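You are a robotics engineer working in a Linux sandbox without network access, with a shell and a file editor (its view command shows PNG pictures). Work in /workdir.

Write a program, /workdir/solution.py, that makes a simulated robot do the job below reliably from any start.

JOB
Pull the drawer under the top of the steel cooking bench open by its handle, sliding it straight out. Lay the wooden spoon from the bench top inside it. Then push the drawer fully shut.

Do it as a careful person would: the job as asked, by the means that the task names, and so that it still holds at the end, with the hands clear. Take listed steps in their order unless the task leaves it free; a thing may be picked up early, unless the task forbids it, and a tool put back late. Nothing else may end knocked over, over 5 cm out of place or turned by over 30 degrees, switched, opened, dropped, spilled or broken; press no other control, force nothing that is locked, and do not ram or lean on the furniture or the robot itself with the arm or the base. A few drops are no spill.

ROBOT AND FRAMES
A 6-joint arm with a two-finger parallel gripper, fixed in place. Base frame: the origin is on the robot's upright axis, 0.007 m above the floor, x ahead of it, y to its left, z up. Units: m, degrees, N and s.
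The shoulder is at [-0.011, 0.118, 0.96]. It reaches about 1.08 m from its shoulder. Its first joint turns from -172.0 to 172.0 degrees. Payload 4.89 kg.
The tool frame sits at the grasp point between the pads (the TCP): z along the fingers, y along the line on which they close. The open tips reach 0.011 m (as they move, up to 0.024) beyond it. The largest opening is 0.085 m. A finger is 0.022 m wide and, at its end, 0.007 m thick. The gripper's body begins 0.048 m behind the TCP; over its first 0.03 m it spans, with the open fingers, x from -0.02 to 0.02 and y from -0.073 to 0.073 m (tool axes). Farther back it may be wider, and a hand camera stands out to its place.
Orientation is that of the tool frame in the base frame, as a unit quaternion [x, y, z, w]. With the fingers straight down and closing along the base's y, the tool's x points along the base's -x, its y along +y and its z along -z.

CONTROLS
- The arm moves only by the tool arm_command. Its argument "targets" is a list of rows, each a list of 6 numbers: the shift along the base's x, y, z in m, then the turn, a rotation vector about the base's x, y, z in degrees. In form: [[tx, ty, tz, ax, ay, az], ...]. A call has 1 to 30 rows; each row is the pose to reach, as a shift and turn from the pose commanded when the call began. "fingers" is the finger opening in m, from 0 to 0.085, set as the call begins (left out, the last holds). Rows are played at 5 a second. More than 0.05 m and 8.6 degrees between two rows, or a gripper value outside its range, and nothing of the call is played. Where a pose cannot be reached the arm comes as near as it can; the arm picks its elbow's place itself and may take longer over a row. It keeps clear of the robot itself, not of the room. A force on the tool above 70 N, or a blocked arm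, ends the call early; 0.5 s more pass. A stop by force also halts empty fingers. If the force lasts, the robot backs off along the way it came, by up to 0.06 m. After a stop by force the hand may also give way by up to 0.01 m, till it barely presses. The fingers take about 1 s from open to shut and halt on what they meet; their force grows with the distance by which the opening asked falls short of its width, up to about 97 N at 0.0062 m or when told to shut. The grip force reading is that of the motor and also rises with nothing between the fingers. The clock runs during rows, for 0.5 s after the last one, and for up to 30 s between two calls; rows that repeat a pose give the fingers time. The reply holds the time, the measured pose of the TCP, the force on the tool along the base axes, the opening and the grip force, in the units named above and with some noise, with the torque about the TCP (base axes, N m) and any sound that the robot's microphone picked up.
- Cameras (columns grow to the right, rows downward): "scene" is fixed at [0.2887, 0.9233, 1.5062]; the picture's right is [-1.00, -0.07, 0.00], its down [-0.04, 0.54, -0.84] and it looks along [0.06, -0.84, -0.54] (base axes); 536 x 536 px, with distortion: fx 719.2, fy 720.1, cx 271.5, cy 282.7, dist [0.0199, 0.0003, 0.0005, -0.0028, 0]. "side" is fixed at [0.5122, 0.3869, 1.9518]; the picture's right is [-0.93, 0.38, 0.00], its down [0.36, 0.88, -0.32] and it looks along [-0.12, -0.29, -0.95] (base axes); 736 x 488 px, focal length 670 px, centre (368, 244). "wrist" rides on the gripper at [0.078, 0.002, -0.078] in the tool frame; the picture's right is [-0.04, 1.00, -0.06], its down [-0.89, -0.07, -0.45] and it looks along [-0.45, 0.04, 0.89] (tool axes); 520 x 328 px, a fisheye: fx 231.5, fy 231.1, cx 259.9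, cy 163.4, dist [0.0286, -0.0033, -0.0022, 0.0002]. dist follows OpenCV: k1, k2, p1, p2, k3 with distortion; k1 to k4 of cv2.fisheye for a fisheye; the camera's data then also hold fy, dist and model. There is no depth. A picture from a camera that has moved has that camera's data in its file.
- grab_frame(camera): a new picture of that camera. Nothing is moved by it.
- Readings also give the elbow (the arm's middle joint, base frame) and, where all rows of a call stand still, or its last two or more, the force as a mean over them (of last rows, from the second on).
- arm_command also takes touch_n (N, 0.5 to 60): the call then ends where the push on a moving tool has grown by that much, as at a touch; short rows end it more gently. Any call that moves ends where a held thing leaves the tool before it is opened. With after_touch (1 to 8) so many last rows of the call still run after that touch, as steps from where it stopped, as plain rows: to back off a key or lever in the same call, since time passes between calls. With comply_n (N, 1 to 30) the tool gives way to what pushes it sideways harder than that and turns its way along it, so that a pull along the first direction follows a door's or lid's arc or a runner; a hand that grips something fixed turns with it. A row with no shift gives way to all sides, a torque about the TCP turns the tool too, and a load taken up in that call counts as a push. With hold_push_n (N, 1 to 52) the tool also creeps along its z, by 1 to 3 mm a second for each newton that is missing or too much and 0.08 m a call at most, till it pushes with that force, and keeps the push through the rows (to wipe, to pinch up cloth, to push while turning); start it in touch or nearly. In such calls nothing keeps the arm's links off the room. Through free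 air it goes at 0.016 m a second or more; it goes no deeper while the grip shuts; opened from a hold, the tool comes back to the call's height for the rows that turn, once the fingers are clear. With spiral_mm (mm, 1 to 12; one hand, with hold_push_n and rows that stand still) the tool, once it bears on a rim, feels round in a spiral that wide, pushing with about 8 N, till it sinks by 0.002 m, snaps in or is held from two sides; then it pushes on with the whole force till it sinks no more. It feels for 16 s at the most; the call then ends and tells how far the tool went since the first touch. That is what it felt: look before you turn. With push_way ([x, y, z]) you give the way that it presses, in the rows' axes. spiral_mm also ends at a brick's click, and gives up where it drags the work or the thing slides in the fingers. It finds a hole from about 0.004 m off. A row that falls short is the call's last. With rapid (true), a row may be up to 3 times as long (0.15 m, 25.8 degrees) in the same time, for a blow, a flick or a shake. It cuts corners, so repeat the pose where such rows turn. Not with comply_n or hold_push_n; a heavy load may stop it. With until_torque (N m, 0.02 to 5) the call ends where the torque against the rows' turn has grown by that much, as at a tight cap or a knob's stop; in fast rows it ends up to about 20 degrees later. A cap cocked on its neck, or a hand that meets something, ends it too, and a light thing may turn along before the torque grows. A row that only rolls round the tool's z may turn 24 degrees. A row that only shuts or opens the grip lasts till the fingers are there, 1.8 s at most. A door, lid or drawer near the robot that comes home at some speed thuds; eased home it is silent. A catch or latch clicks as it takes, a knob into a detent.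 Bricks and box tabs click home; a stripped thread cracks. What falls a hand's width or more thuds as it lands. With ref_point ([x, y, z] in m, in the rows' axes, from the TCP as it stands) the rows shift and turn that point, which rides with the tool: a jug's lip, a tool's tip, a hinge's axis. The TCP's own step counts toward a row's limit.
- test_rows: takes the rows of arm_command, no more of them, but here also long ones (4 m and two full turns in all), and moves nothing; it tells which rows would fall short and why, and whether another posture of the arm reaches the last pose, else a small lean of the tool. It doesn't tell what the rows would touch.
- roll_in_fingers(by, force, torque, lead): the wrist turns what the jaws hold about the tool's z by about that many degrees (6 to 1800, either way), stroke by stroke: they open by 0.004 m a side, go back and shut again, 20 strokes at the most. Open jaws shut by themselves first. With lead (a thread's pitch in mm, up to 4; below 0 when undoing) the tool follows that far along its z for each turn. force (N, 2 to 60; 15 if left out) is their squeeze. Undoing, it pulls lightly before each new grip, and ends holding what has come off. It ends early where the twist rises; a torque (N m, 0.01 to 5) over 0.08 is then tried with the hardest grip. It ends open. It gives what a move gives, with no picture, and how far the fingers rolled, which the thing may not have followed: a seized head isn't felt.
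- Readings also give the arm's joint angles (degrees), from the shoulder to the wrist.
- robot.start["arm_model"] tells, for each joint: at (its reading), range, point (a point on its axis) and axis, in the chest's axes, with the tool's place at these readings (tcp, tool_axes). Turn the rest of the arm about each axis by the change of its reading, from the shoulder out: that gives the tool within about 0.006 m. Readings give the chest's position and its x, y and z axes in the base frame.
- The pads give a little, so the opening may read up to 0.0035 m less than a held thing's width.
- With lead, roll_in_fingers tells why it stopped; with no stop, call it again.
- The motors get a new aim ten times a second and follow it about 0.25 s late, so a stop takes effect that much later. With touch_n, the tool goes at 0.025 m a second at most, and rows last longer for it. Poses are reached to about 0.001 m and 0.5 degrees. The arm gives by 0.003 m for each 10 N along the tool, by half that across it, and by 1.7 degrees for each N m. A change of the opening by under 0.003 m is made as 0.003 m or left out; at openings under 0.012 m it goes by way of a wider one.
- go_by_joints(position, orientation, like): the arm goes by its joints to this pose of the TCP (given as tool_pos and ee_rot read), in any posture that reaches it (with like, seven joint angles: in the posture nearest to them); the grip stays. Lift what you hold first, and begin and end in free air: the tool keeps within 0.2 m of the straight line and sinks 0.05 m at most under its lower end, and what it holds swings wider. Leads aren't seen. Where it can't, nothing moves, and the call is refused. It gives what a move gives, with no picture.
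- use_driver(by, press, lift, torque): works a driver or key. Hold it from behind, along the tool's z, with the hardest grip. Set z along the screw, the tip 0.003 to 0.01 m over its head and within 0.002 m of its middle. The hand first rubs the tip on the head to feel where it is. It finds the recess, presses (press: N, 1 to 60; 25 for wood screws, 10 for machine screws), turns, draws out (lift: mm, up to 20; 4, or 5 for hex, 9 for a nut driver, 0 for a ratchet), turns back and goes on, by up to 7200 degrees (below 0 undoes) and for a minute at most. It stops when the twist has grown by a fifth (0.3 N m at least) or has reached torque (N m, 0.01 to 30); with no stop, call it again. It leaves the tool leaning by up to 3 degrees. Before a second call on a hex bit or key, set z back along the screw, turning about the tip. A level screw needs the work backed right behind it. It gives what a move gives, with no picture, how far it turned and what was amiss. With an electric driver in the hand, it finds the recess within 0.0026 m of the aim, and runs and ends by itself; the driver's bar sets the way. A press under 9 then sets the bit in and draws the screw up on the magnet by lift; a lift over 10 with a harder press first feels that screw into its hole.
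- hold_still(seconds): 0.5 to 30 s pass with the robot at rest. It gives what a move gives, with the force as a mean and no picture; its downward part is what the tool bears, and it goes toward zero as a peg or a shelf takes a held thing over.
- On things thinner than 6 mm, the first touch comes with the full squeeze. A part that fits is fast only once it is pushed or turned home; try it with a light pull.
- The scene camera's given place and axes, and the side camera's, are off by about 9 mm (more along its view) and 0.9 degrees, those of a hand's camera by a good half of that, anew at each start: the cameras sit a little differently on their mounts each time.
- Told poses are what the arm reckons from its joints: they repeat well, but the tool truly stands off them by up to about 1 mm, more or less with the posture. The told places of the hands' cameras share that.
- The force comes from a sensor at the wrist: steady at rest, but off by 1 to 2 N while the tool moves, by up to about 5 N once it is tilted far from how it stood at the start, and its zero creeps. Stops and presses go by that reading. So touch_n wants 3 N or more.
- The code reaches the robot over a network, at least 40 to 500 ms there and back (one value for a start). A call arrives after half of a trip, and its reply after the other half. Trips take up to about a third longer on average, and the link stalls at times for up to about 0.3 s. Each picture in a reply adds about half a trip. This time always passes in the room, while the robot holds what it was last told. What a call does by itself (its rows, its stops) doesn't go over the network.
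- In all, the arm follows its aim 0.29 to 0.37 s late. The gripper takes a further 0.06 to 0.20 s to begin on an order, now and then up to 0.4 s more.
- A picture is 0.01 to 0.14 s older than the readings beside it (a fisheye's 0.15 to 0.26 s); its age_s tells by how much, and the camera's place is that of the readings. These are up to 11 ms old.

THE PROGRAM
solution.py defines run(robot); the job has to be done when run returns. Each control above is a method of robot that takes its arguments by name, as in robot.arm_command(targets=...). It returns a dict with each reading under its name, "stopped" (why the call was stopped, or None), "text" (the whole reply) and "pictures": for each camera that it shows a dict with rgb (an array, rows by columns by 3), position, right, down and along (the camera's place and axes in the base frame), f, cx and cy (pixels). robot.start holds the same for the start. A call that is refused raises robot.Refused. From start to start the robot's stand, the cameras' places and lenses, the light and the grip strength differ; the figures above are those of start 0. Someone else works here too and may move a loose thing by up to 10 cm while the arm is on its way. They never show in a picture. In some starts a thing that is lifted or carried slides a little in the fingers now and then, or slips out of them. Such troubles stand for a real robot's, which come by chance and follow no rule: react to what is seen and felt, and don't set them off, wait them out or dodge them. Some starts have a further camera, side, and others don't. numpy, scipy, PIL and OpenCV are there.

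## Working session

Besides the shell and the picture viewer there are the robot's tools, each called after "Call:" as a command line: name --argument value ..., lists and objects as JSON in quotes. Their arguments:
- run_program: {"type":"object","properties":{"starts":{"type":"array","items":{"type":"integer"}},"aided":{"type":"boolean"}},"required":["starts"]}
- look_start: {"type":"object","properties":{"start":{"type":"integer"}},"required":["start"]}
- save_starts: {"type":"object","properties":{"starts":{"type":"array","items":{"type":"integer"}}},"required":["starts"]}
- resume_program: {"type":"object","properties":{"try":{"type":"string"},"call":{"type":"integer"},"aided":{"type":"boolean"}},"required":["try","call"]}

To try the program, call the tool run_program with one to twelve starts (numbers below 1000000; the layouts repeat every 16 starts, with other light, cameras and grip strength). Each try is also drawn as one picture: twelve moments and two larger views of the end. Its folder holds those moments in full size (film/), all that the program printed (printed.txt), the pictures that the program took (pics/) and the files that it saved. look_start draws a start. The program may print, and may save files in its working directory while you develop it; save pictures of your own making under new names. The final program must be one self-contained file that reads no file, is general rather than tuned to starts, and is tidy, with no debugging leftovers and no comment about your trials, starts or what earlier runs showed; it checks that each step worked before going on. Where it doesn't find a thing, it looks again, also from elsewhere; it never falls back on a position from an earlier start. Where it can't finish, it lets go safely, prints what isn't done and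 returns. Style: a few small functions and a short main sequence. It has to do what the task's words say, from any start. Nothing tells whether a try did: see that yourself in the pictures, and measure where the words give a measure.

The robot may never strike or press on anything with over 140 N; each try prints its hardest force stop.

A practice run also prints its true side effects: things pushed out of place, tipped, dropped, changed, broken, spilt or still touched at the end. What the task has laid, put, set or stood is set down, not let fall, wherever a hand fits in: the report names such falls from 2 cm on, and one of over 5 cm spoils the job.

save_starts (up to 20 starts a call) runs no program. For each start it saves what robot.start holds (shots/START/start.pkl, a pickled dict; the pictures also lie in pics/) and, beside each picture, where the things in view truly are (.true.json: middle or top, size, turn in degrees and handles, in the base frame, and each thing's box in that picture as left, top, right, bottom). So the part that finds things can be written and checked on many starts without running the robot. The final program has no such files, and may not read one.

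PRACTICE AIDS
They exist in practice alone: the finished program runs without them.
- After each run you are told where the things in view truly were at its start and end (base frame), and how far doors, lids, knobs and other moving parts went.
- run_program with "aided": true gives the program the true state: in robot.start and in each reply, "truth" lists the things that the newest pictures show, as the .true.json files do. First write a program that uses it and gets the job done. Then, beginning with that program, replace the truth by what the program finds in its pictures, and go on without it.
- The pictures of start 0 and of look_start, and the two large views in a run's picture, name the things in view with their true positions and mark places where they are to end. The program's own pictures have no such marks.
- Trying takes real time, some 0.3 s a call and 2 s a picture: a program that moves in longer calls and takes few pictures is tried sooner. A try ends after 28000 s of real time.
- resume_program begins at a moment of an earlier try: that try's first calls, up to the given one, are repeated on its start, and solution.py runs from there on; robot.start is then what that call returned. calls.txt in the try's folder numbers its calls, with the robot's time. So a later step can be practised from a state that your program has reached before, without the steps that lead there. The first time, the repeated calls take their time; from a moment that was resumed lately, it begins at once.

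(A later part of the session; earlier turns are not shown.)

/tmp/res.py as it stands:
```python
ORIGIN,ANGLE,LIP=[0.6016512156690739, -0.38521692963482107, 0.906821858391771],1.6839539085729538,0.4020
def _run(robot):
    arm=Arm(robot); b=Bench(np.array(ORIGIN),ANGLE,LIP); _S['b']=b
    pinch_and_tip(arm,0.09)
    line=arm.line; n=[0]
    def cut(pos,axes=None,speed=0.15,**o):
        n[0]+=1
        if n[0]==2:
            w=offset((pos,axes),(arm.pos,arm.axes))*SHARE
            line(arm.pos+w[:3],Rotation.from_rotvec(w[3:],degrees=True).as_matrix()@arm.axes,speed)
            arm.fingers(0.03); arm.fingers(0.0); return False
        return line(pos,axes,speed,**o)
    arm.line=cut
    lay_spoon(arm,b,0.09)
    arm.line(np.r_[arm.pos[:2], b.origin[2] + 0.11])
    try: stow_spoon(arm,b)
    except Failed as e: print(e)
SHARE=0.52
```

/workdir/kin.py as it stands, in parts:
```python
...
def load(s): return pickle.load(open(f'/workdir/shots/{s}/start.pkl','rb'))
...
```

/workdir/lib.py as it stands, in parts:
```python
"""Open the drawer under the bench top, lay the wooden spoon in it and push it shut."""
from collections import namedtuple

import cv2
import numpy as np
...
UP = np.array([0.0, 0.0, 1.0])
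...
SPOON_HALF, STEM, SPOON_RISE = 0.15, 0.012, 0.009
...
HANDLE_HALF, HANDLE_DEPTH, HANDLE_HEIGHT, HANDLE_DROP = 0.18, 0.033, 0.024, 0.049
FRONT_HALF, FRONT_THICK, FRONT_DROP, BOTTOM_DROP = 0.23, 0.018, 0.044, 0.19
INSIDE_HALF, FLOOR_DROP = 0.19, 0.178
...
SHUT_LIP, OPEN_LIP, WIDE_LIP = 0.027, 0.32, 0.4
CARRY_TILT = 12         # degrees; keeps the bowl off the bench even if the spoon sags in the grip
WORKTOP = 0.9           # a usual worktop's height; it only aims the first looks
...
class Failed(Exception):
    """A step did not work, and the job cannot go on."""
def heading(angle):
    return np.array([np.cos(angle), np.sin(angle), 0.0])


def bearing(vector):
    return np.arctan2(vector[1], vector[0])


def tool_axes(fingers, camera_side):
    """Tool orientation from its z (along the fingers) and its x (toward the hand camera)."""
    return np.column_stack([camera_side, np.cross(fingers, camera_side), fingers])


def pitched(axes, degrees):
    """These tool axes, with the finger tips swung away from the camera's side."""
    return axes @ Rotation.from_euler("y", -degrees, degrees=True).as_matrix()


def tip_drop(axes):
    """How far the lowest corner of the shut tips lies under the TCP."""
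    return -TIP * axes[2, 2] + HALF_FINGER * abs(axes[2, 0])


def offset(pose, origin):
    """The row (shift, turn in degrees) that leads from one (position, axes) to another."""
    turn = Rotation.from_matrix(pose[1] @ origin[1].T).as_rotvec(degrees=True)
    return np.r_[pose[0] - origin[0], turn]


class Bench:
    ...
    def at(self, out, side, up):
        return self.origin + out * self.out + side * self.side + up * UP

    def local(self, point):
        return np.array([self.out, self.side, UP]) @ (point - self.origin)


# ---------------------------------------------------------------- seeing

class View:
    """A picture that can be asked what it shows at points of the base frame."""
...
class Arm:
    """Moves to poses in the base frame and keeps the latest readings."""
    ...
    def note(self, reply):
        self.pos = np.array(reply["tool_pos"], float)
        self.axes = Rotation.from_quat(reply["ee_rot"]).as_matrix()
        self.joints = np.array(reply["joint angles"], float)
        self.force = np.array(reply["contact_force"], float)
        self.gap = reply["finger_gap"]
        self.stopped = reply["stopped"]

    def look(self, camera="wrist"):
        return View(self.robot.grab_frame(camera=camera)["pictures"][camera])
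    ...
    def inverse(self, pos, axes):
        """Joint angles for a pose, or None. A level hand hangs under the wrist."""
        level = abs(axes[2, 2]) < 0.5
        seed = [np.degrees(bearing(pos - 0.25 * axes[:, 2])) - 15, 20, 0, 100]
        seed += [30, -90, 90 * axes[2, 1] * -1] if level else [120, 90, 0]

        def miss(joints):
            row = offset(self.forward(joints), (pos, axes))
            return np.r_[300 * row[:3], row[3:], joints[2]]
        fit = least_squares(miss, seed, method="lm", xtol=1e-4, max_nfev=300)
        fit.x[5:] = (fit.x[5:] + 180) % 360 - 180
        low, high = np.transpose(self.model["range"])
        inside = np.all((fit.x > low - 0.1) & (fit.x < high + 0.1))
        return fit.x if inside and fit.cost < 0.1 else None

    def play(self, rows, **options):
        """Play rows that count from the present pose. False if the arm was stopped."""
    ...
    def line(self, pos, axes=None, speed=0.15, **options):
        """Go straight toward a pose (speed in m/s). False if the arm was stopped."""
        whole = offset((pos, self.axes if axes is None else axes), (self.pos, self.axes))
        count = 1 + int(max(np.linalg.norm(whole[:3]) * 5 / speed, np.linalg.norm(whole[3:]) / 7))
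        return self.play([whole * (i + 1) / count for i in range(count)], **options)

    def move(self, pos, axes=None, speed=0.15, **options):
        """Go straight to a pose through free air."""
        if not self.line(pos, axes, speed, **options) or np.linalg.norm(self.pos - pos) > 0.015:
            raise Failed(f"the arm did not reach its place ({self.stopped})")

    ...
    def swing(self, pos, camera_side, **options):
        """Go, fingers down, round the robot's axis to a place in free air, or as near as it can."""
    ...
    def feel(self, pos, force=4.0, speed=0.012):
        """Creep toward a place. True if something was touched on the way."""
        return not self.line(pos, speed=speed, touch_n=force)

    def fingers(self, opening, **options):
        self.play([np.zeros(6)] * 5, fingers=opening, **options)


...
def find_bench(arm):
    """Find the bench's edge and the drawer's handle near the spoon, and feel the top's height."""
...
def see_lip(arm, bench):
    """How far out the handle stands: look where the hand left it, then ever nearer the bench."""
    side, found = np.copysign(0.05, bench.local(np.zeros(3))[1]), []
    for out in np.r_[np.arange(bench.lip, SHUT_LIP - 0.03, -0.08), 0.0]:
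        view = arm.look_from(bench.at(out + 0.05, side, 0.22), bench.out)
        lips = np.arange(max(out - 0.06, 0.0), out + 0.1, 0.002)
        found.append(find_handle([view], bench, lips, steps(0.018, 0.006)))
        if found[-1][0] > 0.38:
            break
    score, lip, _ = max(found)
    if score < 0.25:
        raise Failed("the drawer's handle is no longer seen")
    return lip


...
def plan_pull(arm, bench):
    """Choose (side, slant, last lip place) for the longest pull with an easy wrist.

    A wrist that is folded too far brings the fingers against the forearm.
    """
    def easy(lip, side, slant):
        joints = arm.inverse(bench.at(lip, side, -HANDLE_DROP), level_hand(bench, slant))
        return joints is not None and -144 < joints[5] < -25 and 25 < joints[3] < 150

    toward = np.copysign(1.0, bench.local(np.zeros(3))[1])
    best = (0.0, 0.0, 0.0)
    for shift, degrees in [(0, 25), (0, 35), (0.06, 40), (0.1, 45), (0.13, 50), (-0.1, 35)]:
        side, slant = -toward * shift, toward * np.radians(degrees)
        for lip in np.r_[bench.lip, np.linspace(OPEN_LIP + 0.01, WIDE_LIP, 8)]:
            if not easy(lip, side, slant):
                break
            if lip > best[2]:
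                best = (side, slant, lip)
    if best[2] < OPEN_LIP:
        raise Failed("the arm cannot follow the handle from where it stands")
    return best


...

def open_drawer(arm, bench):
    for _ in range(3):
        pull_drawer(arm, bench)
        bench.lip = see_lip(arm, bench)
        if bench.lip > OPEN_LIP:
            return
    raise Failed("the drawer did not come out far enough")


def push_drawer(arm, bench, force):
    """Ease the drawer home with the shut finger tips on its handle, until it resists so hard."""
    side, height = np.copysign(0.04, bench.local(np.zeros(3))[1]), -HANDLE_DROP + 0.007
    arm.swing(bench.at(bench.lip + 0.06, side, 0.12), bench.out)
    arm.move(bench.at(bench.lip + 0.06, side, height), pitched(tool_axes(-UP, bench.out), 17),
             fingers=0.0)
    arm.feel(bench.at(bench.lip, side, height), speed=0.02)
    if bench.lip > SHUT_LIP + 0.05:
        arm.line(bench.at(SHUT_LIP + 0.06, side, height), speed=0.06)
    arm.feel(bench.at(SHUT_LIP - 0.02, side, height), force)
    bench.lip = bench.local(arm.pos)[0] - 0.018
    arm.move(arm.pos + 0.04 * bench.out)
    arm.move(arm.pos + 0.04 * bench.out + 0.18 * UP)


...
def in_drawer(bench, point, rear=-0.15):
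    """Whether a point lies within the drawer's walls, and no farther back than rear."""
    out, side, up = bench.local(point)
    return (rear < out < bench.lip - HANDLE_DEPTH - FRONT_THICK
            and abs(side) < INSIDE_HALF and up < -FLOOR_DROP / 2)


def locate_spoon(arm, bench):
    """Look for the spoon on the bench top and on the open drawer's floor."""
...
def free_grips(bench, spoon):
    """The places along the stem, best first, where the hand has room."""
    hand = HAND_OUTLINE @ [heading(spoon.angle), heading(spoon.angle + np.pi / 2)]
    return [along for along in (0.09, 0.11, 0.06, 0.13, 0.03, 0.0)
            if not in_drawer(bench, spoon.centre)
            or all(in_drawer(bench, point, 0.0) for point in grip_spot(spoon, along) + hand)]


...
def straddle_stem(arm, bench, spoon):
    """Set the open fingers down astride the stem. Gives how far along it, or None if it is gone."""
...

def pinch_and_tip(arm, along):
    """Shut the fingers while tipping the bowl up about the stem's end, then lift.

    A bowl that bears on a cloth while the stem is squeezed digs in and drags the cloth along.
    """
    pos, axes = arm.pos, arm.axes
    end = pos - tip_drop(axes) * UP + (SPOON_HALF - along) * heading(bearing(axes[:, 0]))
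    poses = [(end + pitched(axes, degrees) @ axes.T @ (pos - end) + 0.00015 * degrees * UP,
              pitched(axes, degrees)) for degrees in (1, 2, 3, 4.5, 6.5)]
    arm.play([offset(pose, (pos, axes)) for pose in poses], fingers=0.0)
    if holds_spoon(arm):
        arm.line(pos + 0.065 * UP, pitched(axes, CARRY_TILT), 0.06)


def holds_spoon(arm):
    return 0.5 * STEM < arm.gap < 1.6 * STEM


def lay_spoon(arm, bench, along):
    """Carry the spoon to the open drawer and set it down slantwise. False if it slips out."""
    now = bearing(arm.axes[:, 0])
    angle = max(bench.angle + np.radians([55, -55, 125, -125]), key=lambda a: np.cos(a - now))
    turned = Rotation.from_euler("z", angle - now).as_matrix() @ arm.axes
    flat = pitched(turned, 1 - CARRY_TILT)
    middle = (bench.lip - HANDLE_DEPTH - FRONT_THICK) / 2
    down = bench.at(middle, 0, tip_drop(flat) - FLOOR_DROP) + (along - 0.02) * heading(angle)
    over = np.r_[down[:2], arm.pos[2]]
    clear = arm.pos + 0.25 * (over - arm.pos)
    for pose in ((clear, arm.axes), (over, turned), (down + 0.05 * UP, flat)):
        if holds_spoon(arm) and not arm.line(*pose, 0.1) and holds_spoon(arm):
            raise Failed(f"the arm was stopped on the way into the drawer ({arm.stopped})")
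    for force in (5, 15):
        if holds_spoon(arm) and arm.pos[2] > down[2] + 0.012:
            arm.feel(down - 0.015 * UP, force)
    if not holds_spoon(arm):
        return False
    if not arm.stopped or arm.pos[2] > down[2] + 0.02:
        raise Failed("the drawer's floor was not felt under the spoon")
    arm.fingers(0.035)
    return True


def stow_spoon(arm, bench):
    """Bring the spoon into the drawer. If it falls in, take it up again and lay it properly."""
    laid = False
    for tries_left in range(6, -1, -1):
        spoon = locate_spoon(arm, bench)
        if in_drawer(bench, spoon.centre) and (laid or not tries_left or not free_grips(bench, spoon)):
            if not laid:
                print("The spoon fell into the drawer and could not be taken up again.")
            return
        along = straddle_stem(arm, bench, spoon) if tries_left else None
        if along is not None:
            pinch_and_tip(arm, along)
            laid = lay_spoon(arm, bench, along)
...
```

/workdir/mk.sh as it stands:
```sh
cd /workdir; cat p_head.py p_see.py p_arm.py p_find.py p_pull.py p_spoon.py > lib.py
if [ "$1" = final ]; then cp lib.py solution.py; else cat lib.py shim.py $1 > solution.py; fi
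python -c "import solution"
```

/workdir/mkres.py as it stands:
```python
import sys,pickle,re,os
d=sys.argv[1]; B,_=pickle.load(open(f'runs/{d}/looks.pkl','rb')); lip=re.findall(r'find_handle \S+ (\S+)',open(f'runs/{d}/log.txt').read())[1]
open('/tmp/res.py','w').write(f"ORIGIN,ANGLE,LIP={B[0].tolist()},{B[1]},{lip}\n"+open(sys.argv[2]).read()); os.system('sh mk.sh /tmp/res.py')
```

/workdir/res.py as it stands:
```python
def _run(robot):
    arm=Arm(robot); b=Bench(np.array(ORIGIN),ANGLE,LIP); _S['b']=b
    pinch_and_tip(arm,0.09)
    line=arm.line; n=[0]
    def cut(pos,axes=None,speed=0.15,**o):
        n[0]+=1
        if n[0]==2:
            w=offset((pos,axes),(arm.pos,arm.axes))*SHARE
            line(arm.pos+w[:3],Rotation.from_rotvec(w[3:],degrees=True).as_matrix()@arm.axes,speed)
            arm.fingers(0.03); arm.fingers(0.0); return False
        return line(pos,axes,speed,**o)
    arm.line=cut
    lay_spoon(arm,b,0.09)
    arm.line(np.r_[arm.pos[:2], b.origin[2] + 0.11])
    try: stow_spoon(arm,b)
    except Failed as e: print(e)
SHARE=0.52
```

Call:
resume_program --try "020_start143" --call 56 --aided true

```text
start 143: the program ran to its end; ended at 208 s after 33 calls; force stops 0; side effects: none; picture: runs/021_start143/film.png
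truly, at the start (base frame, m): cooking bench drawer middle [0.619, -0.499, 0.768], slid to 0.0485 (shut 0.0, open 0.495); wooden spoon middle [0.543, -0.544, 0.916], turned -83.0 degrees; dish cloth middle [0.445, -0.738, 0.908], its own corners [[0.584, -0.566, 0.908], [0.284, -0.598, 0.909], [0.311, -0.901, 0.908], [0.612, -0.868, 0.908]], 100% lying open; noodle bowl middle [0.1, -0.607, 0.953], turned -93.0 degrees
truly, at the end (base frame, m): cooking bench drawer middle [0.58, -0.177, 0.768], slid to 0.3733 (shut 0.0, open 0.495); wooden spoon middle [0.566, -0.223, 0.734], turned -139.0 degrees; cooking bench drawer inside top [0.595, -0.304, 0.726], turned -173.0 degrees
truly, parts that move: cooking bench drawer slides from 0 (shut) to 495 (open) mm: 48.5 at the start, 48.5 to 373.6 on the way, 373.3 at the end; right hot plate heat dial turns from 210 (shut) to 0 (open) degrees: 210 at the start, 210 to 210 on the way, 210 at the end; left hot plate heat dial turns from 210 (shut) to 0 (open) degrees: 210 at the start, 210 to 210 on the way, 210 at the end
```

```bash
cd /workdir && grep 'TRUE\|== [ls]\|fingers<cut' runs/$(ls runs | tail -1)/log.txt | cut -c1-150; sed -i 's/^SHARE=.*/SHARE=0.62/' res.py; python mkres.py 020_start143 res.py
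```

```text
145.9 fingers<cut [ 0.115  -0.0096  0.0894] F [ 0.2 -0.1 -0.2] gap 0.0295 [-35  16  94 113 102  77]
148.2 fingers<cut [ 0.115  -0.0096  0.0895] F [-0.1  0.  -0.1] gap 0.0 [-35  16  94 113 102  77]
== lay_spoon False
TRUE  spoon [ 0.078   0.0381 -0.1728] yaw 0.0 tilt 0
== locate_spoon Spoon(0.89 [ 0.5549 -0.3108  0.7378] 56.4)
TRUE  spoon [ 0.078   0.0381 -0.1728] yaw 0.0 tilt 0
TRUE  spoon [ 0.078   0.0381 -0.1728] yaw 0.0 tilt 0
== stem_offset -0.0015
== straddle_stem 0.0900
== lay_spoon True
TRUE  spoon [ 0.1652  0.0171 -0.1728] yaw -16.0 tilt 0
== locate_spoon Spoon(0.90 [ 0.5686 -0.2213  0.7378] 40.9)
```

Call:
resume_program --try "020_start143" --call 56 --aided true

```text
start 143: the program ran to its end; ended at 211 s after 34 calls; force stops 0; side effects: none; picture: runs/022_start143/film.png
truly, at the start (base frame, m): cooking bench drawer middle [0.619, -0.499, 0.768], slid to 0.0485 (shut 0.0, open 0.495); wooden spoon middle [0.543, -0.544, 0.916], turned -83.0 degrees; dish cloth middle [0.445, -0.738, 0.908], its own corners [[0.584, -0.566, 0.908], [0.284, -0.598, 0.909], [0.311, -0.901, 0.908], [0.612, -0.868, 0.908]], 100% lying open; noodle bowl middle [0.1, -0.607, 0.953], turned -93.0 degrees
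truly, at the end (base frame, m): cooking bench drawer middle [0.58, -0.177, 0.768], slid to 0.3727 (shut 0.0, open 0.495); wooden spoon middle [0.56, -0.231, 0.731], turned -139.0 degrees; cooking bench drawer inside top [0.595, -0.305, 0.726], turned -173.0 degrees
truly, parts that move: cooking bench drawer slides from 0 (shut) to 495 (open) mm: 48.5 at the start, 48.5 to 373.7 on the way, 372.7 at the end; right hot plate heat dial turns from 210 (shut) to 0 (open) degrees: 210 at the start, 210 to 210 on the way, 210 at the end
```

```bash
cd /workdir && grep 'TRUE\|== [ls]\|fingers<cut' runs/$(ls runs | tail -1)/log.txt | cut -c1-150; sed -i 's/^SHARE=.*/SHARE=0.72/' res.py; python mkres.py 020_start143 res.py
```

```text
145.9 fingers<cut [ 0.1359 -0.0194  0.0904] F [-0.  -0.3 -0.2] gap 0.0295 [-32  17  94 112 102  85]
148.2 fingers<cut [ 0.1359 -0.0194  0.0904] F [-0.2 -0.1  0.2] gap 0.0 [-32  17  94 112 102  85]
== lay_spoon False
TRUE  spoon [ 0.1384  0.0644 -0.1758] yaw 0.0 tilt 174
== locate_spoon Spoon(0.92 [ 0.5266 -0.251   0.7378] 36.3)
TRUE  spoon [ 0.1384  0.0644 -0.1758] yaw 0.0 tilt 174
TRUE  spoon [ 0.1384  0.0644 -0.1758] yaw 0.0 tilt 174
== stem_offset -0.0007
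== straddle_stem 0.0900
== lay_spoon True
TRUE  spoon [ 0.1579  0.024  -0.1758] yaw 4.0 tilt 174
== locate_spoon Spoon(0.91 [ 0.5639 -0.2267  0.7378] 40.8)
```

Call:
resume_program --try "020_start143" --call 56 --aided true

```text
start 143: the program ran to its end; ended at 211 s after 33 calls; force stops 0; side effects: none; picture: runs/023_start143/film.png
truly, at the start (base frame, m): cooking bench drawer middle [0.619, -0.499, 0.768], slid to 0.0485 (shut 0.0, open 0.495); wooden spoon middle [0.543, -0.544, 0.916], turned -83.0 degrees; dish cloth middle [0.445, -0.738, 0.908], its own corners [[0.584, -0.566, 0.908], [0.284, -0.598, 0.909], [0.311, -0.901, 0.908], [0.612, -0.868, 0.908]], 100% lying open; noodle bowl middle [0.1, -0.607, 0.953], turned -93.0 degrees
truly, at the end (base frame, m): cooking bench drawer middle [0.58, -0.177, 0.768], slid to 0.3728 (shut 0.0, open 0.495); wooden spoon middle [0.565, -0.224, 0.734], turned -138.0 degrees; cooking bench drawer inside top [0.595, -0.305, 0.726], turned -173.0 degrees
truly, parts that move: cooking bench drawer slides from 0 (shut) to 495 (open) mm: 48.5 at the start, 48.5 to 373.6 on the way, 372.8 at the end; right hot plate heat dial turns from 210 (shut) to 0 (open) degrees: 210 at the start, 210 to 210 on the way, 210 at the end
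```

```bash
cd /workdir && grep 'TRUE\|== [ls]\|fingers<cut' runs/$(ls runs | tail -1)/log.txt | cut -c1-150; sed -i 's/^SHARE=.*/SHARE=0.95/' res.py; python mkres.py 020_start143 res.py
```

```text
146.2 fingers<cut [ 0.1564 -0.0299  0.0901] F [ 0.2 -0.  -0.2] gap 0.0295 [-30  17  92 108 102  93]
148.8 fingers<cut [ 0.1565 -0.0298  0.0901] F [ 0.2 -0.1 -0.2] gap 0.0 [-30  17  92 108 102  93]
== lay_spoon False
TRUE  spoon [ 0.0623  0.0147 -0.1728] yaw 0.0 tilt 0
== locate_spoon Spoon(0.89 [ 0.58   -0.3239  0.7378] 53.9)
TRUE  spoon [ 0.0623  0.0147 -0.1728] yaw 0.0 tilt 0
TRUE  spoon [ 0.0623  0.0147 -0.1728] yaw 0.0 tilt 0
== stem_offset -0.0002
== straddle_stem 0.0900
== lay_spoon True
TRUE  spoon [ 0.1643  0.0182 -0.1728] yaw -12.0 tilt 0
== locate_spoon Spoon(0.90 [ 0.5676 -0.2232  0.7378] 41.1)
```

Call:
resume_program --try "020_start143" --call 56 --aided true

```text
start 143: the program ran to its end; ended at 211 s after 33 calls; force stops 0; side effects: wooden spoon was dropped, not set down; wooden spoon was let fall 24 cm into its place; picture: runs/024_start143/film.png
truly, at the start (base frame, m): cooking bench drawer middle [0.619, -0.499, 0.768], slid to 0.0485 (shut 0.0, open 0.495); wooden spoon middle [0.543, -0.544, 0.916], turned -83.0 degrees; dish cloth middle [0.445, -0.738, 0.908], its own corners [[0.584, -0.566, 0.908], [0.284, -0.598, 0.909], [0.311, -0.901, 0.908], [0.612, -0.868, 0.908]], 100% lying open; noodle bowl middle [0.1, -0.607, 0.953], turned -93.0 degrees
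truly, at the end (base frame, m): cooking bench drawer middle [0.58, -0.177, 0.768], slid to 0.3731 (shut 0.0, open 0.495); wooden spoon middle [0.564, -0.225, 0.734], turned -138.0 degrees; cooking bench drawer inside top [0.595, -0.305, 0.726], turned -173.0 degrees
truly, parts that move: cooking bench drawer slides from 0 (shut) to 495 (open) mm: 48.5 at the start, 48.5 to 373.5 on the way, 373.1 at the end; right hot plate heat dial turns from 210 (shut) to 0 (open) degrees: 210 at the start, 210 to 210 on the way, 210 at the end
```

```bash
cd /workdir && grep 'TRUE\|== [ls]\|fingers<cut' runs/$(ls runs | tail -1)/log.txt | cut -c1-150; sed -i 's/^SHARE=.*/SHARE=0.3/' res.py; python mkres.py 020_start143 res.py
```

```text
146.8 fingers<cut [ 0.2053 -0.0518  0.0894] F [0.5 0.  0. ] gap 0.0305 [-25  19  90 104 101 111]
149.3 fingers<cut [ 0.2053 -0.0518  0.0894] F [ 0.1 -0.   0. ] gap 0.0 [-25  19  90 104 101 111]
== lay_spoon False
TRUE  spoon [ 0.1725  0.0193 -0.1728] yaw 0.0 tilt 0
== locate_spoon Spoon(0.91 [ 0.5657 -0.2139  0.7378] 55.0)
TRUE  spoon [ 0.1725  0.0193 -0.1728] yaw 0.0 tilt 0
TRUE  spoon [ 0.1725  0.0193 -0.1728] yaw 0.0 tilt 0
== stem_offset -0.0005
== straddle_stem 0.0600
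== lay_spoon True
TRUE  spoon [ 0.1634  0.0193 -0.1728] yaw -14.0 tilt 0
== locate_spoon Spoon(0.90 [ 0.5661 -0.2234  0.7378] 41.1)
```

Call:
resume_program --try "020_start143" --call 56 --aided true

```text
start 143: the program ran to its end; ended at 150 s after 7 calls; force stops 0; side effects: wooden spoon was let fall 5 cm into its place; picture: runs/025_start143/film.png
truly, at the start (base frame, m): cooking bench drawer middle [0.619, -0.499, 0.768], slid to 0.0485 (shut 0.0, open 0.495); wooden spoon middle [0.543, -0.544, 0.916], turned -83.0 degrees; dish cloth middle [0.445, -0.738, 0.908], its own corners [[0.584, -0.566, 0.908], [0.284, -0.598, 0.909], [0.311, -0.901, 0.908], [0.612, -0.868, 0.908]], 100% lying open; noodle bowl middle [0.1, -0.607, 0.953], turned -93.0 degrees
truly, at the end (base frame, m): cooking bench drawer middle [0.58, -0.177, 0.768], slid to 0.3735 (shut 0.0, open 0.495); wooden spoon middle [0.548, -0.549, 0.915], turned -88.0 degrees; cooking bench drawer inside top [0.595, -0.304, 0.726], turned -173.0 degrees
truly, parts that move: cooking bench drawer slides from 0 (shut) to 495 (open) mm: 48.5 at the start, 48.5 to 373.5 on the way, 373.5 at the end; right hot plate heat dial turns from 210 (shut) to 0 (open) degrees: 210 at the start, 210 to 210 on the way, 210 at the end
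the arm was stopped on its way (None)
```

```bash
cd /workdir && grep 'TRUE\|== [ls]\|fingers<cut' runs/$(ls runs | tail -1)/log.txt | cut -c1-150
```

```text
== lay_spoon False
147.9 fingers<cut [0.0992 0.0501 0.2406] F [-0.  -0.1 -0.1] gap 0.0305 [-45   7  81  89  90  39]
150.3 fingers<cut [0.0992 0.0501 0.2406] F [-0.1 -0.1  0. ] gap 0.0 [-45   7  81  89  90  39]
```

```bash
cd /workdir && grep 'push_drawer' runs/019_start131/log.txt | cut -c1-150
python - <<'E'
def sub(f,a,b):
    s=open(f).read(); assert s.count(a)==1,(f,a); open(f,'w').write(s.replace(a,b))
def cut(f,a,b,new):
    s=open(f).read(); i=s.index(a); j=s.index(b,i) if b else len(s); open(f,'w').write(s[:i]+new+s[j:])
sub('p_head.py','from collections import namedtuple\n','from collections import namedtuple\nfrom contextlib import suppress\n')
sub('p_arm.py','        self.stopped = reply["stopped"]\n','        self.stopped = reply["stopped"]\n        self.clicked = "click" in reply["text"]\n')
sub('p_arm.py','90 * axes[2, 1] * -1]','-90 * axes[2, 1]]')
cut('p_pull.py','def push_drawer',None,'''def push_drawer(arm, bench):
    """Ease the drawer home with the shut finger tips on its handle. With no click, press harder."""
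    side, height = 0.04 * bench.robot_side(), 0.007 - HANDLE_DROP
    axes = pitched(tool_axes(-UP, bench.out), 17)
    arm.swing(bench.at(bench.lip + 0.06, side, 0.12), bench.out)
    arm.move(bench.at(bench.lip + 0.06, side, height), axes, fingers=0.0)
    arm.feel(bench.at(bench.lip, side, height), speed=0.02)
    if bench.lip > SHUT_LIP + 0.05:
        arm.line(bench.at(SHUT_LIP + 0.06, side, height), speed=0.06)
    for force in (25, 52):
        arm.feel(bench.at(SHUT_LIP - 0.02, side, height), force)
        if arm.clicked:
            break
    bench.lip = bench.local(arm.pos)[0] - 0.018
    arm.move(arm.pos + 0.04 * bench.out)
    arm.move(arm.pos + 0.04 * bench.out + 0.18 * UP)


def shut_drawer(arm, bench):
    """Push until the handle is both felt and seen to be home."""
    for _ in range(3):
        push_drawer(arm, bench)
        felt, bench.lip = bench.lip, see_lip(arm, bench)
        if max(felt, bench.lip) < SHUT_LIP + 0.015:
            return
    raise Failed("the drawer did not go fully shut")


''')
sub('p_pull.py','np.copysign(0.05, bench.local(np.zeros(3))[1]), []','0.05 * bench.robot_side(), []')
sub('p_pull.py','''    toward = np.copysign(1.0, bench.local(np.zeros(3))[1])
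    best = (0.0, 0.0, 0.0)
''','''    toward, best = bench.robot_side(), (0.0, 0.0, 0.0)
''')
sub('p_pull.py','def open_drawer(arm, bench):\n','def open_drawer(arm, bench):\n    """Pull until the handle is seen to stand far enough out."""\n')
sub('p_head.py','''(point - self.origin)
''','''(point - self.origin)

    def robot_side(self):
        """1 or -1: the side of the drawer on which the robot stands."""
        return np.copysign(1.0, -self.origin @ self.side)
''')
cut('p_spoon.py','def pinch_and_tip',None,'''def holds_spoon(arm):
    return 0.5 * STEM < arm.gap < 1.6 * STEM


def pinch_and_lift(arm, along):
    """Shut the fingers while tipping the bowl up about the stem's end, and lift. True if held.

    Tipping keeps the bowl from digging into a cloth under it and dragging that along.
    """
    pos, axes = arm.pos, arm.axes
    end = pos - tip_drop(axes) * UP + (SPOON_HALF - along) * heading(bearing(axes[:, 0]))
    poses = [(end + pitched(axes, degrees) @ axes.T @ (pos - end) + 0.00015 * degrees * UP,
              pitched(axes, degrees)) for degrees in (1, 2, 3, 4.5, 6.5)]
    arm.play([offset(pose, (pos, axes)) for pose in poses], fingers=0.0)
    if holds_spoon(arm):
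        arm.line(pos + 0.065 * UP, pitched(axes, CARRY_TILT), 0.06)
    return holds_spoon(arm)


def lay_spoon(arm, bench, along):
    """Carry the spoon to the open drawer and set it down slantwise. False if it slips out."""
    now = bearing(arm.axes[:, 0])
    angle = max(bench.angle + np.radians([55, -55, 125, -125]), key=lambda a: np.cos(a - now))
    turned = Rotation.from_euler("z", angle - now).as_matrix() @ arm.axes
    flat = pitched(turned, 1 - CARRY_TILT)
    middle = (bench.lip - HANDLE_DEPTH - FRONT_THICK) / 2
    down = bench.at(middle, 0, tip_drop(flat) - FLOOR_DROP) + (along - 0.02) * heading(angle)
    over = np.r_[down[:2], arm.pos[2]]
    clear = arm.pos + 0.25 * (over - arm.pos)
    for pose in ((clear, arm.axes), (over, turned), (down + 0.05 * UP, flat)):
        if holds_spoon(arm) and not arm.line(*pose, 0.1) and holds_spoon(arm):
            raise Failed(f"the arm was stopped on the way into the drawer ({arm.stopped})")
    for force in (5, 15):
        if holds_spoon(arm) and arm.pos[2] > down[2] + 0.012:
            arm.feel(down - 0.015 * UP, force)
    if not holds_spoon(arm):
        return False
    if not arm.stopped or arm.pos[2] > down[2] + 0.02:
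        raise Failed("the drawer's floor was not felt under the spoon")
    arm.fingers(0.035)
    return True


def stow_spoon(arm, bench):
    """Lay the spoon in the drawer and see it there. If it slips out, take it up again."""
    spoon = locate_spoon(arm, bench)
    for _ in range(6):
        along = straddle_stem(arm, bench, spoon)
        laid = along is not None and pinch_and_lift(arm, along) and lay_spoon(arm, bench, along)
        arm.line(np.r_[arm.pos[:2], bench.origin[2] + 0.11])
        spoon = locate_spoon(arm, bench)
        if laid and in_drawer(bench, spoon.centre):
            return
        if not free_grips(bench, spoon):
            break
    if not in_drawer(bench, spoon.centre):
        raise Failed("the spoon could not be brought into the drawer")
    print("Not done as asked: the spoon fell into the drawer and could not be taken up again.")


# ---------------------------------------------------------------- the job

def let_go(arm):
    """Set down what the hand carries, open it and draw it back."""
    with suppress(arm.robot.Refused):
        if holds_spoon(arm):
            arm.feel(arm.pos - 0.28 * UP, speed=0.02)
        arm.fingers(min(arm.gap + 0.016, 0.085))
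        arm.feel(arm.pos - 0.05 * arm.axes[:, 2], 15, 0.025)
        arm.feel(np.r_[arm.pos[:2], max(arm.pos[2], WORKTOP + 0.15)], 15, 0.025)


def run(robot):
    arm = Arm(robot)
    to_do = ["pull the drawer open", "lay the spoon in it", "push the drawer shut"]
    try:
        bench = find_bench(arm)
        for step in (open_drawer, stow_spoon, shut_drawer):
            step(arm, bench)
            to_do.pop(0)
        print("The spoon lies in the drawer, and the drawer is shut.")
    except (Failed, robot.Refused) as reason:
        print(f"Stopped: {reason}. Not done: {', '.join(to_do)}.")
        let_go(arm)
''')
E
sh mk.sh; awk 'length>100{print FILENAME": "FNR}' lib.py; wc -l lib.py; python - <<'E'
import re
s=open('/workdir/lib.py').read()
for n in sorted(set(re.findall(r'\b[A-Z_]{3,}\b',s))|set(re.findall(r'def (\w+)',s))):
    if len(re.findall(r'\b'+n+r'\b',s))<2: print('unused',n)
import pickle; d=pickle.load(open('/workdir/shots/1/start.pkl','rb')); print(d.keys()); print(d['text'][:300])
E
head -3 shim.py
```

```text
164.8 swing<push_drawer [0.4389 0.04   0.1215] F [-0.2  0.3  0. ] gap 0.0848 [-20  -6 115 109  90  76]
166.0 swing<push_drawer [0.4394 0.0396 0.1197] F [-0.2  0.1  0.1] gap 0.0848 [-20  -6 115 109  90  76]
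168.0 move<push_drawer [ 0.4395  0.0401 -0.0418] F [0.4 0.2 0.7] gap 0.0 [-11  11 128 141 107  85]
171.6 feel<push_drawer [ 0.3925  0.0395 -0.042 ] F [2.  0.  0.1] gap 0.0 [-17  11 130 144 107  78] stopped in row 15: the force on the tool changed by
177.6 push_drawer<shut_drawer [ 0.1     0.0407 -0.0417] F [38.3  3.   7.2] gap 0.0 [-51  19 120 150 101  44]
183.9 feel<push_drawer [ 0.0424  0.0411 -0.0414] F [4.8 0.3 2.2] gap 0.0 [-56  22 115 148  99  40] heard: click stopped in row 29: the force on the to
185.1 move<push_drawer [ 0.081   0.0414 -0.0426] F [0.3 0.2 0.4] gap 0.0 [-53  20 118 149 100  43]
187.2 move<push_drawer [0.1217 0.0411 0.1378] F [ 0.1  0.4 -0.5] gap 0.0 [-49   2 108 121 101  46]
== push_drawer None
692 lib.py
unused BORDER_CONSTANT
unused INTER_LINEAR
unused run
dict_keys(['stopped', 'text', 'time_s', 'tool_pos', 'ee_rot', 'contact_force', 'wrist_torque', 'finger_gap', 'gripper_force', 'joint angles', 'elbow', 'chest position', 'chest axes', 'pictures', 'arm_model'])
time_s: 0.0
tool_pos: [0.5096, 0.0235, 1.1074]
ee_rot: [0.001, 1.0, 0.0, 0.001]
contact_force: [0.0, 0.0, 0.0]
wrist_torque: [0.0, 0.0, 0.0]
finger_gap: 0.0852
gripper_force: 0.0
joint angles: [-14.4, -8.4, 0.0, 102.9, 94.7, 89.9, -14.3]
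elbow: [0.0019, 0.0221, 1.3799]
chest position: [-0.0001, 0.0,


import sys, pickle, time
```

Call:
run_program --starts '[160,161,162,163,164,165,166,167,168,169,170,171]'

```text
start 160: the program ran to its end; ended at 183 s after 79 calls; force stops 0; side effects: none; picture: runs/026_start160/film.png
truly, at the start (base frame, m): cooking bench drawer middle [0.644, 0.026, 0.754], slid to 0.086 (shut 0.0, open 0.495); wooden spoon middle [0.631, -0.082, 0.902], turned -49.0 degrees
truly, at the end (base frame, m): cooking bench drawer middle [0.7, -0.039, 0.754], slid to 0.0 (shut 0.0, open 0.495); wooden spoon middle [0.733, -0.058, 0.72], turned 6.0 degrees
truly, parts that move: cooking bench drawer slides from 0 (shut) to 495 (open) mm: 86 at the start, -0 to 342 on the way, 0 at the end; right hot plate heat dial turns from 210 (shut) to 0 (open) degrees: 210 at the start, 210 to 210 on the way, 210 at the end; left hot plate heat dial turns from 210 (shut) to 0 (open) degrees: 210 at the start, 210 to 210 on the way, 210 at the end
The spoon lies in the drawer, and the drawer is shut.

start 161: the program ran to its end; ended at 187 s after 80 calls; force stops 0; side effects: none; picture: runs/026_start161/film.png
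truly, at the start (base frame, m): cooking bench drawer middle [0.606, -0.561, 0.766], slid to 0.0 (shut 0.0, open 0.495); wooden spoon middle [0.527, -0.541, 0.914], turned -96.0 degrees
truly, at the end (base frame, m): cooking bench drawer middle [0.606, -0.561, 0.766], slid to -0.0 (shut 0.0, open 0.495); wooden spoon middle [0.593, -0.607, 0.732], turned -150.0 degrees
truly, parts that move: cooking bench drawer slides from 0 (shut) to 495 (open) mm: 0 at the start, 0 to 366.4 on the way, -0 at the end; right hot plate heat dial turns from 210 (shut) to 0 (open) degrees: 210 at the start, 210 to 210 on the way, 210 at the end; left hot plate heat dial turns from 210 (shut) to 0 (open) degrees: 210 at the start, 210 to 210 on the way, 210 at the end
The spoon lies in the drawer, and the drawer is shut.

start 162: the program ran to its end; ended at 191 s after 80 calls; force stops 0; side effects: none; picture: runs/026_start162/film.png
truly, at the start (base frame, m): cooking bench drawer middle [0.699, -0.551, 0.765], slid to 0.0928 (shut 0.0, open 0.495); wooden spoon middle [0.613, -0.625, 0.913], turned -94.0 degrees; noodle bowl middle [0.182, -0.677, 0.948], turned -122.0 degrees; kettle switch middle [0.172, -0.795, 0.942], turned to 0.0 degrees (shut 0.0, open 14.0)
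truly, at the end (base frame, m): cooking bench drawer middle [0.692, -0.644, 0.765], slid to -0.0 (shut 0.0, open 0.495); wooden spoon middle [0.676, -0.695, 0.731], turned -148.0 degrees
truly, parts that move: cooking bench drawer slides from 0 (shut) to 495 (open) mm: 92.8 at the start, -0 to 380.6 on the way, -0 at the end; kettle switch turns from 0 (shut) to 14 (open) degrees: 0 at the start, 0 to 0 on the way, 0 at the end; kettle lid turns from 0 (shut) to 82 (open) degrees: -0 at the start, -0 to -0 on the way, -0 at the end; right hot plate heat dial turns from 210 (shut) to 0 (open) degrees: 210 at the start, 210 to 210 on the way, 210 at the end; left hot plate heat dial turns from 210 (shut) to 0 (open) degrees: 210 at the start, 210 to 210 on the way, 210 at the end
The spoon lies in the drawer, and the drawer is shut.

start 163: the program ran to its end; ended at 190 s after 79 calls; force stops 0; side effects: none; picture: runs/026_start163/film.png
truly, at the start (base frame, m): cooking bench drawer middle [0.481, -0.629, 0.753], slid to 0.0 (shut 0.0, open 0.495); wooden spoon middle [0.402, -0.607, 0.901], turned -97.0 degrees
truly, at the end (base frame, m): cooking bench drawer middle [0.481, -0.629, 0.753], slid to -0.0 (shut 0.0, open 0.495); wooden spoon middle [0.479, -0.66, 0.719], turned -42.0 degrees
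truly, parts that move: cooking bench drawer slides from 0 (shut) to 495 (open) mm: 0 at the start, 0 to 356.6 on the way, -0 at the end; right hot plate heat dial turns from 210 (shut) to 0 (open) degrees: 210 at the start, 210 to 210 on the way, 210 at the end; left hot plate heat dial turns from 210 (shut) to 0 (open) degrees: 210 at the start, 210 to 210 on the way, 210 at the end
The spoon lies in the drawer, and the drawer is shut.

start 164: the program ran to its end; ended at 182 s after 79 calls; force stops 0; side effects: none; picture: runs/026_start164/film.png
truly, at the start (base frame, m): cooking bench drawer middle [0.522, -0.535, 0.766], slid to 0.0 (shut 0.0, open 0.495); wooden spoon middle [0.442, -0.516, 0.914], turned -95.0 degrees; noodle bowl middle [0.04, -0.553, 0.951], turned -107.0 degrees; dish cloth middle [0.308, -0.687, 0.907], its own corners [[0.478, -0.545, 0.907], [0.178, -0.518, 0.908], [0.145, -0.82, 0.907], [0.446, -0.846, 0.907]], 100% lying open; kettle switch middle [0.001, -0.685, 0.944], turned to 0.0 degrees (shut 0.0, open 14.0); kettle middle [0.017, -0.783, 1.02], turned 175.0 degrees; kettle base middle [0.048, -0.786, 0.917], turned 175.0 degrees
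truly, at the end (base frame, m): cooking bench drawer middle [0.522, -0.535, 0.766], slid to -0.0 (shut 0.0, open 0.495); wooden spoon middle [0.512, -0.58, 0.733], turned -148.0 degrees; right hot plate heat dial middle [0.783, -0.587, 0.949], turned to 210.0 degrees (shut 210.0, open 0.0)
truly, parts that move: cooking bench drawer slides from 0 (shut) to 495 (open) mm: 0 at the start, 0 to 371.6 on the way, -0 at the end; kettle switch turns from 0 (shut) to 14 (open) degrees: 0 at the start, 0 to 0 on the way, 0 at the end; right hot plate heat dial turns from 210 (shut) to 0 (open) degrees: 210 at the start, 210 to 210 on the way, 210 at the end; left hot plate heat dial turns from 210 (shut) to 0 (open) degrees: 210 at the start, 210 to 210 on the way, 210 at the end
The spoon lies in the drawer, and the drawer is shut.

start 165: the program ran to its end; ended at 187 s after 79 calls; force stops 0; side effects: none; picture: runs/026_start165/film.png
truly, at the start (base frame, m): cooking bench drawer middle [0.858, 0.061, 0.758], slid to 0.0576 (shut 0.0, open 0.495); wooden spoon middle [0.829, -0.026, 0.906], turned -47.0 degrees; noodle bowl middle [0.519, -0.311, 0.937], turned -66.0 degrees
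truly, at the end (base frame, m): cooking bench drawer middle [0.897, 0.019, 0.758], slid to -0.0 (shut 0.0, open 0.495); wooden spoon middle [0.918, -0.032, 0.724], turned -102.0 degrees
truly, parts that move: cooking bench drawer slides from 0 (shut) to 495 (open) mm: 57.6 at the start, -0 to 372.9 on the way, -0 at the end; right hot plate heat dial turns from 210 (shut) to 0 (open) degrees: 210 at the start, 210 to 210 on the way, 210 at the end; left hot plate heat dial turns from 210 (shut) to 0 (open) degrees: 210 at the start, 210 to 210 on the way, 210 at the end
The spoon lies in the drawer, and the drawer is shut.

start 166: the program ran to its end; ended at 199 s after 79 calls; force stops 0; side effects: none; picture: runs/026_start166/film.png
truly, at the start (base frame, m): cooking bench drawer middle [0.859, 0.079, 0.759], slid to 0.0734 (shut 0.0, open 0.495); wooden spoon middle [0.838, -0.019, 0.908], turned -49.0 degrees
truly, at the end (base frame, m): cooking bench drawer middle [0.907, 0.024, 0.759], slid to -0.0 (shut 0.0, open 0.495); wooden spoon middle [0.951, -0.006, 0.726], turned 5.0 degrees
truly, parts that move: cooking bench drawer slides from 0 (shut) to 495 (open) mm: 73.4 at the start, -0 to 374.5 on the way, -0 at the end; right hot plate heat dial turns from 210 (shut) to 0 (open) degrees: 210 at the start, 210 to 210 on the way, 210 at the end
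The spoon lies in the drawer, and the drawer is shut.

start 167: the program ran to its end; ended at 203 s after 82 calls; force stops 0; side effects: none; picture: runs/026_start167/film.png
truly, at the start (base frame, m): cooking bench drawer middle [0.883, -0.44, 0.758], slid to 0.0394 (shut 0.0, open 0.495); wooden spoon middle [0.839, -0.512, 0.906], turned -50.0 degrees
truly, at the end (base frame, m): cooking bench drawer middle [0.908, -0.47, 0.758], slid to -0.0 (shut 0.0, open 0.495); wooden spoon middle [0.929, -0.519, 0.725], turned -105.0 degrees
truly, parts that move: cooking bench drawer slides from 0 (shut) to 495 (open) mm: 39.4 at the start, -0 to 376 on the way, -0 at the end; right hot plate heat dial turns from 210 (shut) to 0 (open) degrees: 210 at the start, 210 to 210 on the way, 210 at the end; left hot plate heat dial turns from 210 (shut) to 0 (open) degrees: 210 at the start, 210 to 210 on the way, 210 at the end
The spoon lies in the drawer, and the drawer is shut.

start 168: the program ran to its end; ended at 189 s after 80 calls; force stops 0; side effects: none; picture: runs/026_start168/film.png
truly, at the start (base frame, m): cooking bench drawer middle [0.546, 0.668, 0.77], slid to 0.0 (shut 0.0, open 0.495); wooden spoon middle [0.543, 0.587, 0.918], turned 7.0 degrees; noodle bowl middle [0.559, 0.203, 0.952], turned 53.0 degrees
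truly, at the end (base frame, m): cooking bench drawer middle [0.546, 0.668, 0.77], slid to -0.0 (shut 0.0, open 0.495); wooden spoon middle [0.583, 0.659, 0.737], turned -49.0 degrees
truly, parts that move: cooking bench drawer slides from 0 (shut) to 495 (open) mm: 0 at the start, 0 to 350.7 on the way, -0 at the end; right hot plate heat dial turns from 210 (shut) to 0 (open) degrees: 210 at the start, 210 to 210 on the way, 210 at the end; left hot plate heat dial turns from 210 (shut) to 0 (open) degrees: 210 at the start, 210 to 210 on the way, 210 at the end
The spoon lies in the drawer, and the drawer is shut.

start 169: the program ran to its end; ended at 183 s after 79 calls; force stops 0; side effects: none; picture: runs/026_start169/film.png
truly, at the start (base frame, m): cooking bench drawer middle [0.839, -0.003, 0.759], slid to 0.0363 (shut 0.0, open 0.495); wooden spoon middle [0.798, -0.075, 0.907], turned -46.0 degrees; dish cloth middle [0.835, -0.289, 0.899], its own corners [[0.843, -0.068, 0.9], [0.623, -0.274, 0.901], [0.826, -0.5, 0.9], [1.047, -0.293, 0.9]], 100% lying open; noodle bowl middle [0.487, -0.343, 0.939], turned -94.0 degrees
truly, at the end (base frame, m): cooking bench drawer middle [0.864, -0.029, 0.759], slid to -0.0 (shut 0.0, open 0.495); wooden spoon middle [0.886, -0.072, 0.726], turned -102.0 degrees
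truly, parts that move: cooking bench drawer slides from 0 (shut) to 495 (open) mm: 36.3 at the start, -0 to 374.5 on the way, -0 at the end; right hot plate heat dial turns from 210 (shut) to 0 (open) degrees: 210 at the start, 210 to 210 on the way, 210 at the end; left hot plate heat dial turns from 210 (shut) to 0 (open) degrees: 210 at the start, 210 to 210 on the way, 210 at the end
The spoon lies in the drawer, and the drawer is shut.

start 170: the program ran to its end; ended at 192 s after 78 calls; force stops 0; side effects: none; picture: runs/026_start170/film.png
truly, at the start (base frame, m): cooking bench drawer middle [0.061, -0.746, 0.762], slid to 0.0 (shut 0.0, open 0.495); wooden spoon middle [0.008, -0.683, 0.91], turned -131.0 degrees
truly, at the end (base frame, m): cooking bench drawer middle [0.061, -0.746, 0.762], slid to -0.0 (shut 0.0, open 0.495); wooden spoon middle [0.023, -0.769, 0.728], turned 173.0 degrees
truly, parts that move: cooking bench drawer slides from 0 (shut) to 495 (open) mm: 0 at the start, 0 to 369 on the way, -0 at the end; right hot plate heat dial turns from 210 (shut) to 0 (open) degrees: 210 at the start, 210 to 210 on the way, 210 at the end; left hot plate heat dial turns from 210 (shut) to 0 (open) degrees: 210 at the start, 210 to 210 on the way, 210 at the end
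The spoon lies in the drawer, and the drawer is shut.

start 171: the program ran to its end; ended at 252 s after 115 calls; force stops 0; side effects: none; picture: runs/026_start171/film.png
truly, at the start (base frame, m): cooking bench drawer middle [0.644, -0.535, 0.754], slid to 0.0958 (shut 0.0, open 0.495); wooden spoon middle [0.556, -0.61, 0.902], turned -96.0 degrees
truly, at the end (base frame, m): cooking bench drawer middle [0.635, -0.63, 0.754], slid to -0.0 (shut 0.0, open 0.495); wooden spoon middle [0.599, -0.683, 0.72], turned -151.0 degrees
truly, parts that move: cooking bench drawer slides from 0 (shut) to 495 (open) mm: 95.8 at the start, -0 to 373.3 on the way, -0 at the end; right hot plate heat dial turns from 210 (shut) to 0 (open) degrees: 210 at the start, 210 to 210 on the way, 210 at the end; left hot plate heat dial turns from 210 (shut) to 0 (open) degrees: 210 at the start, 210 to 210 on the way, 210 at the end
The spoon lies in the drawer, and the drawer is shut.
```

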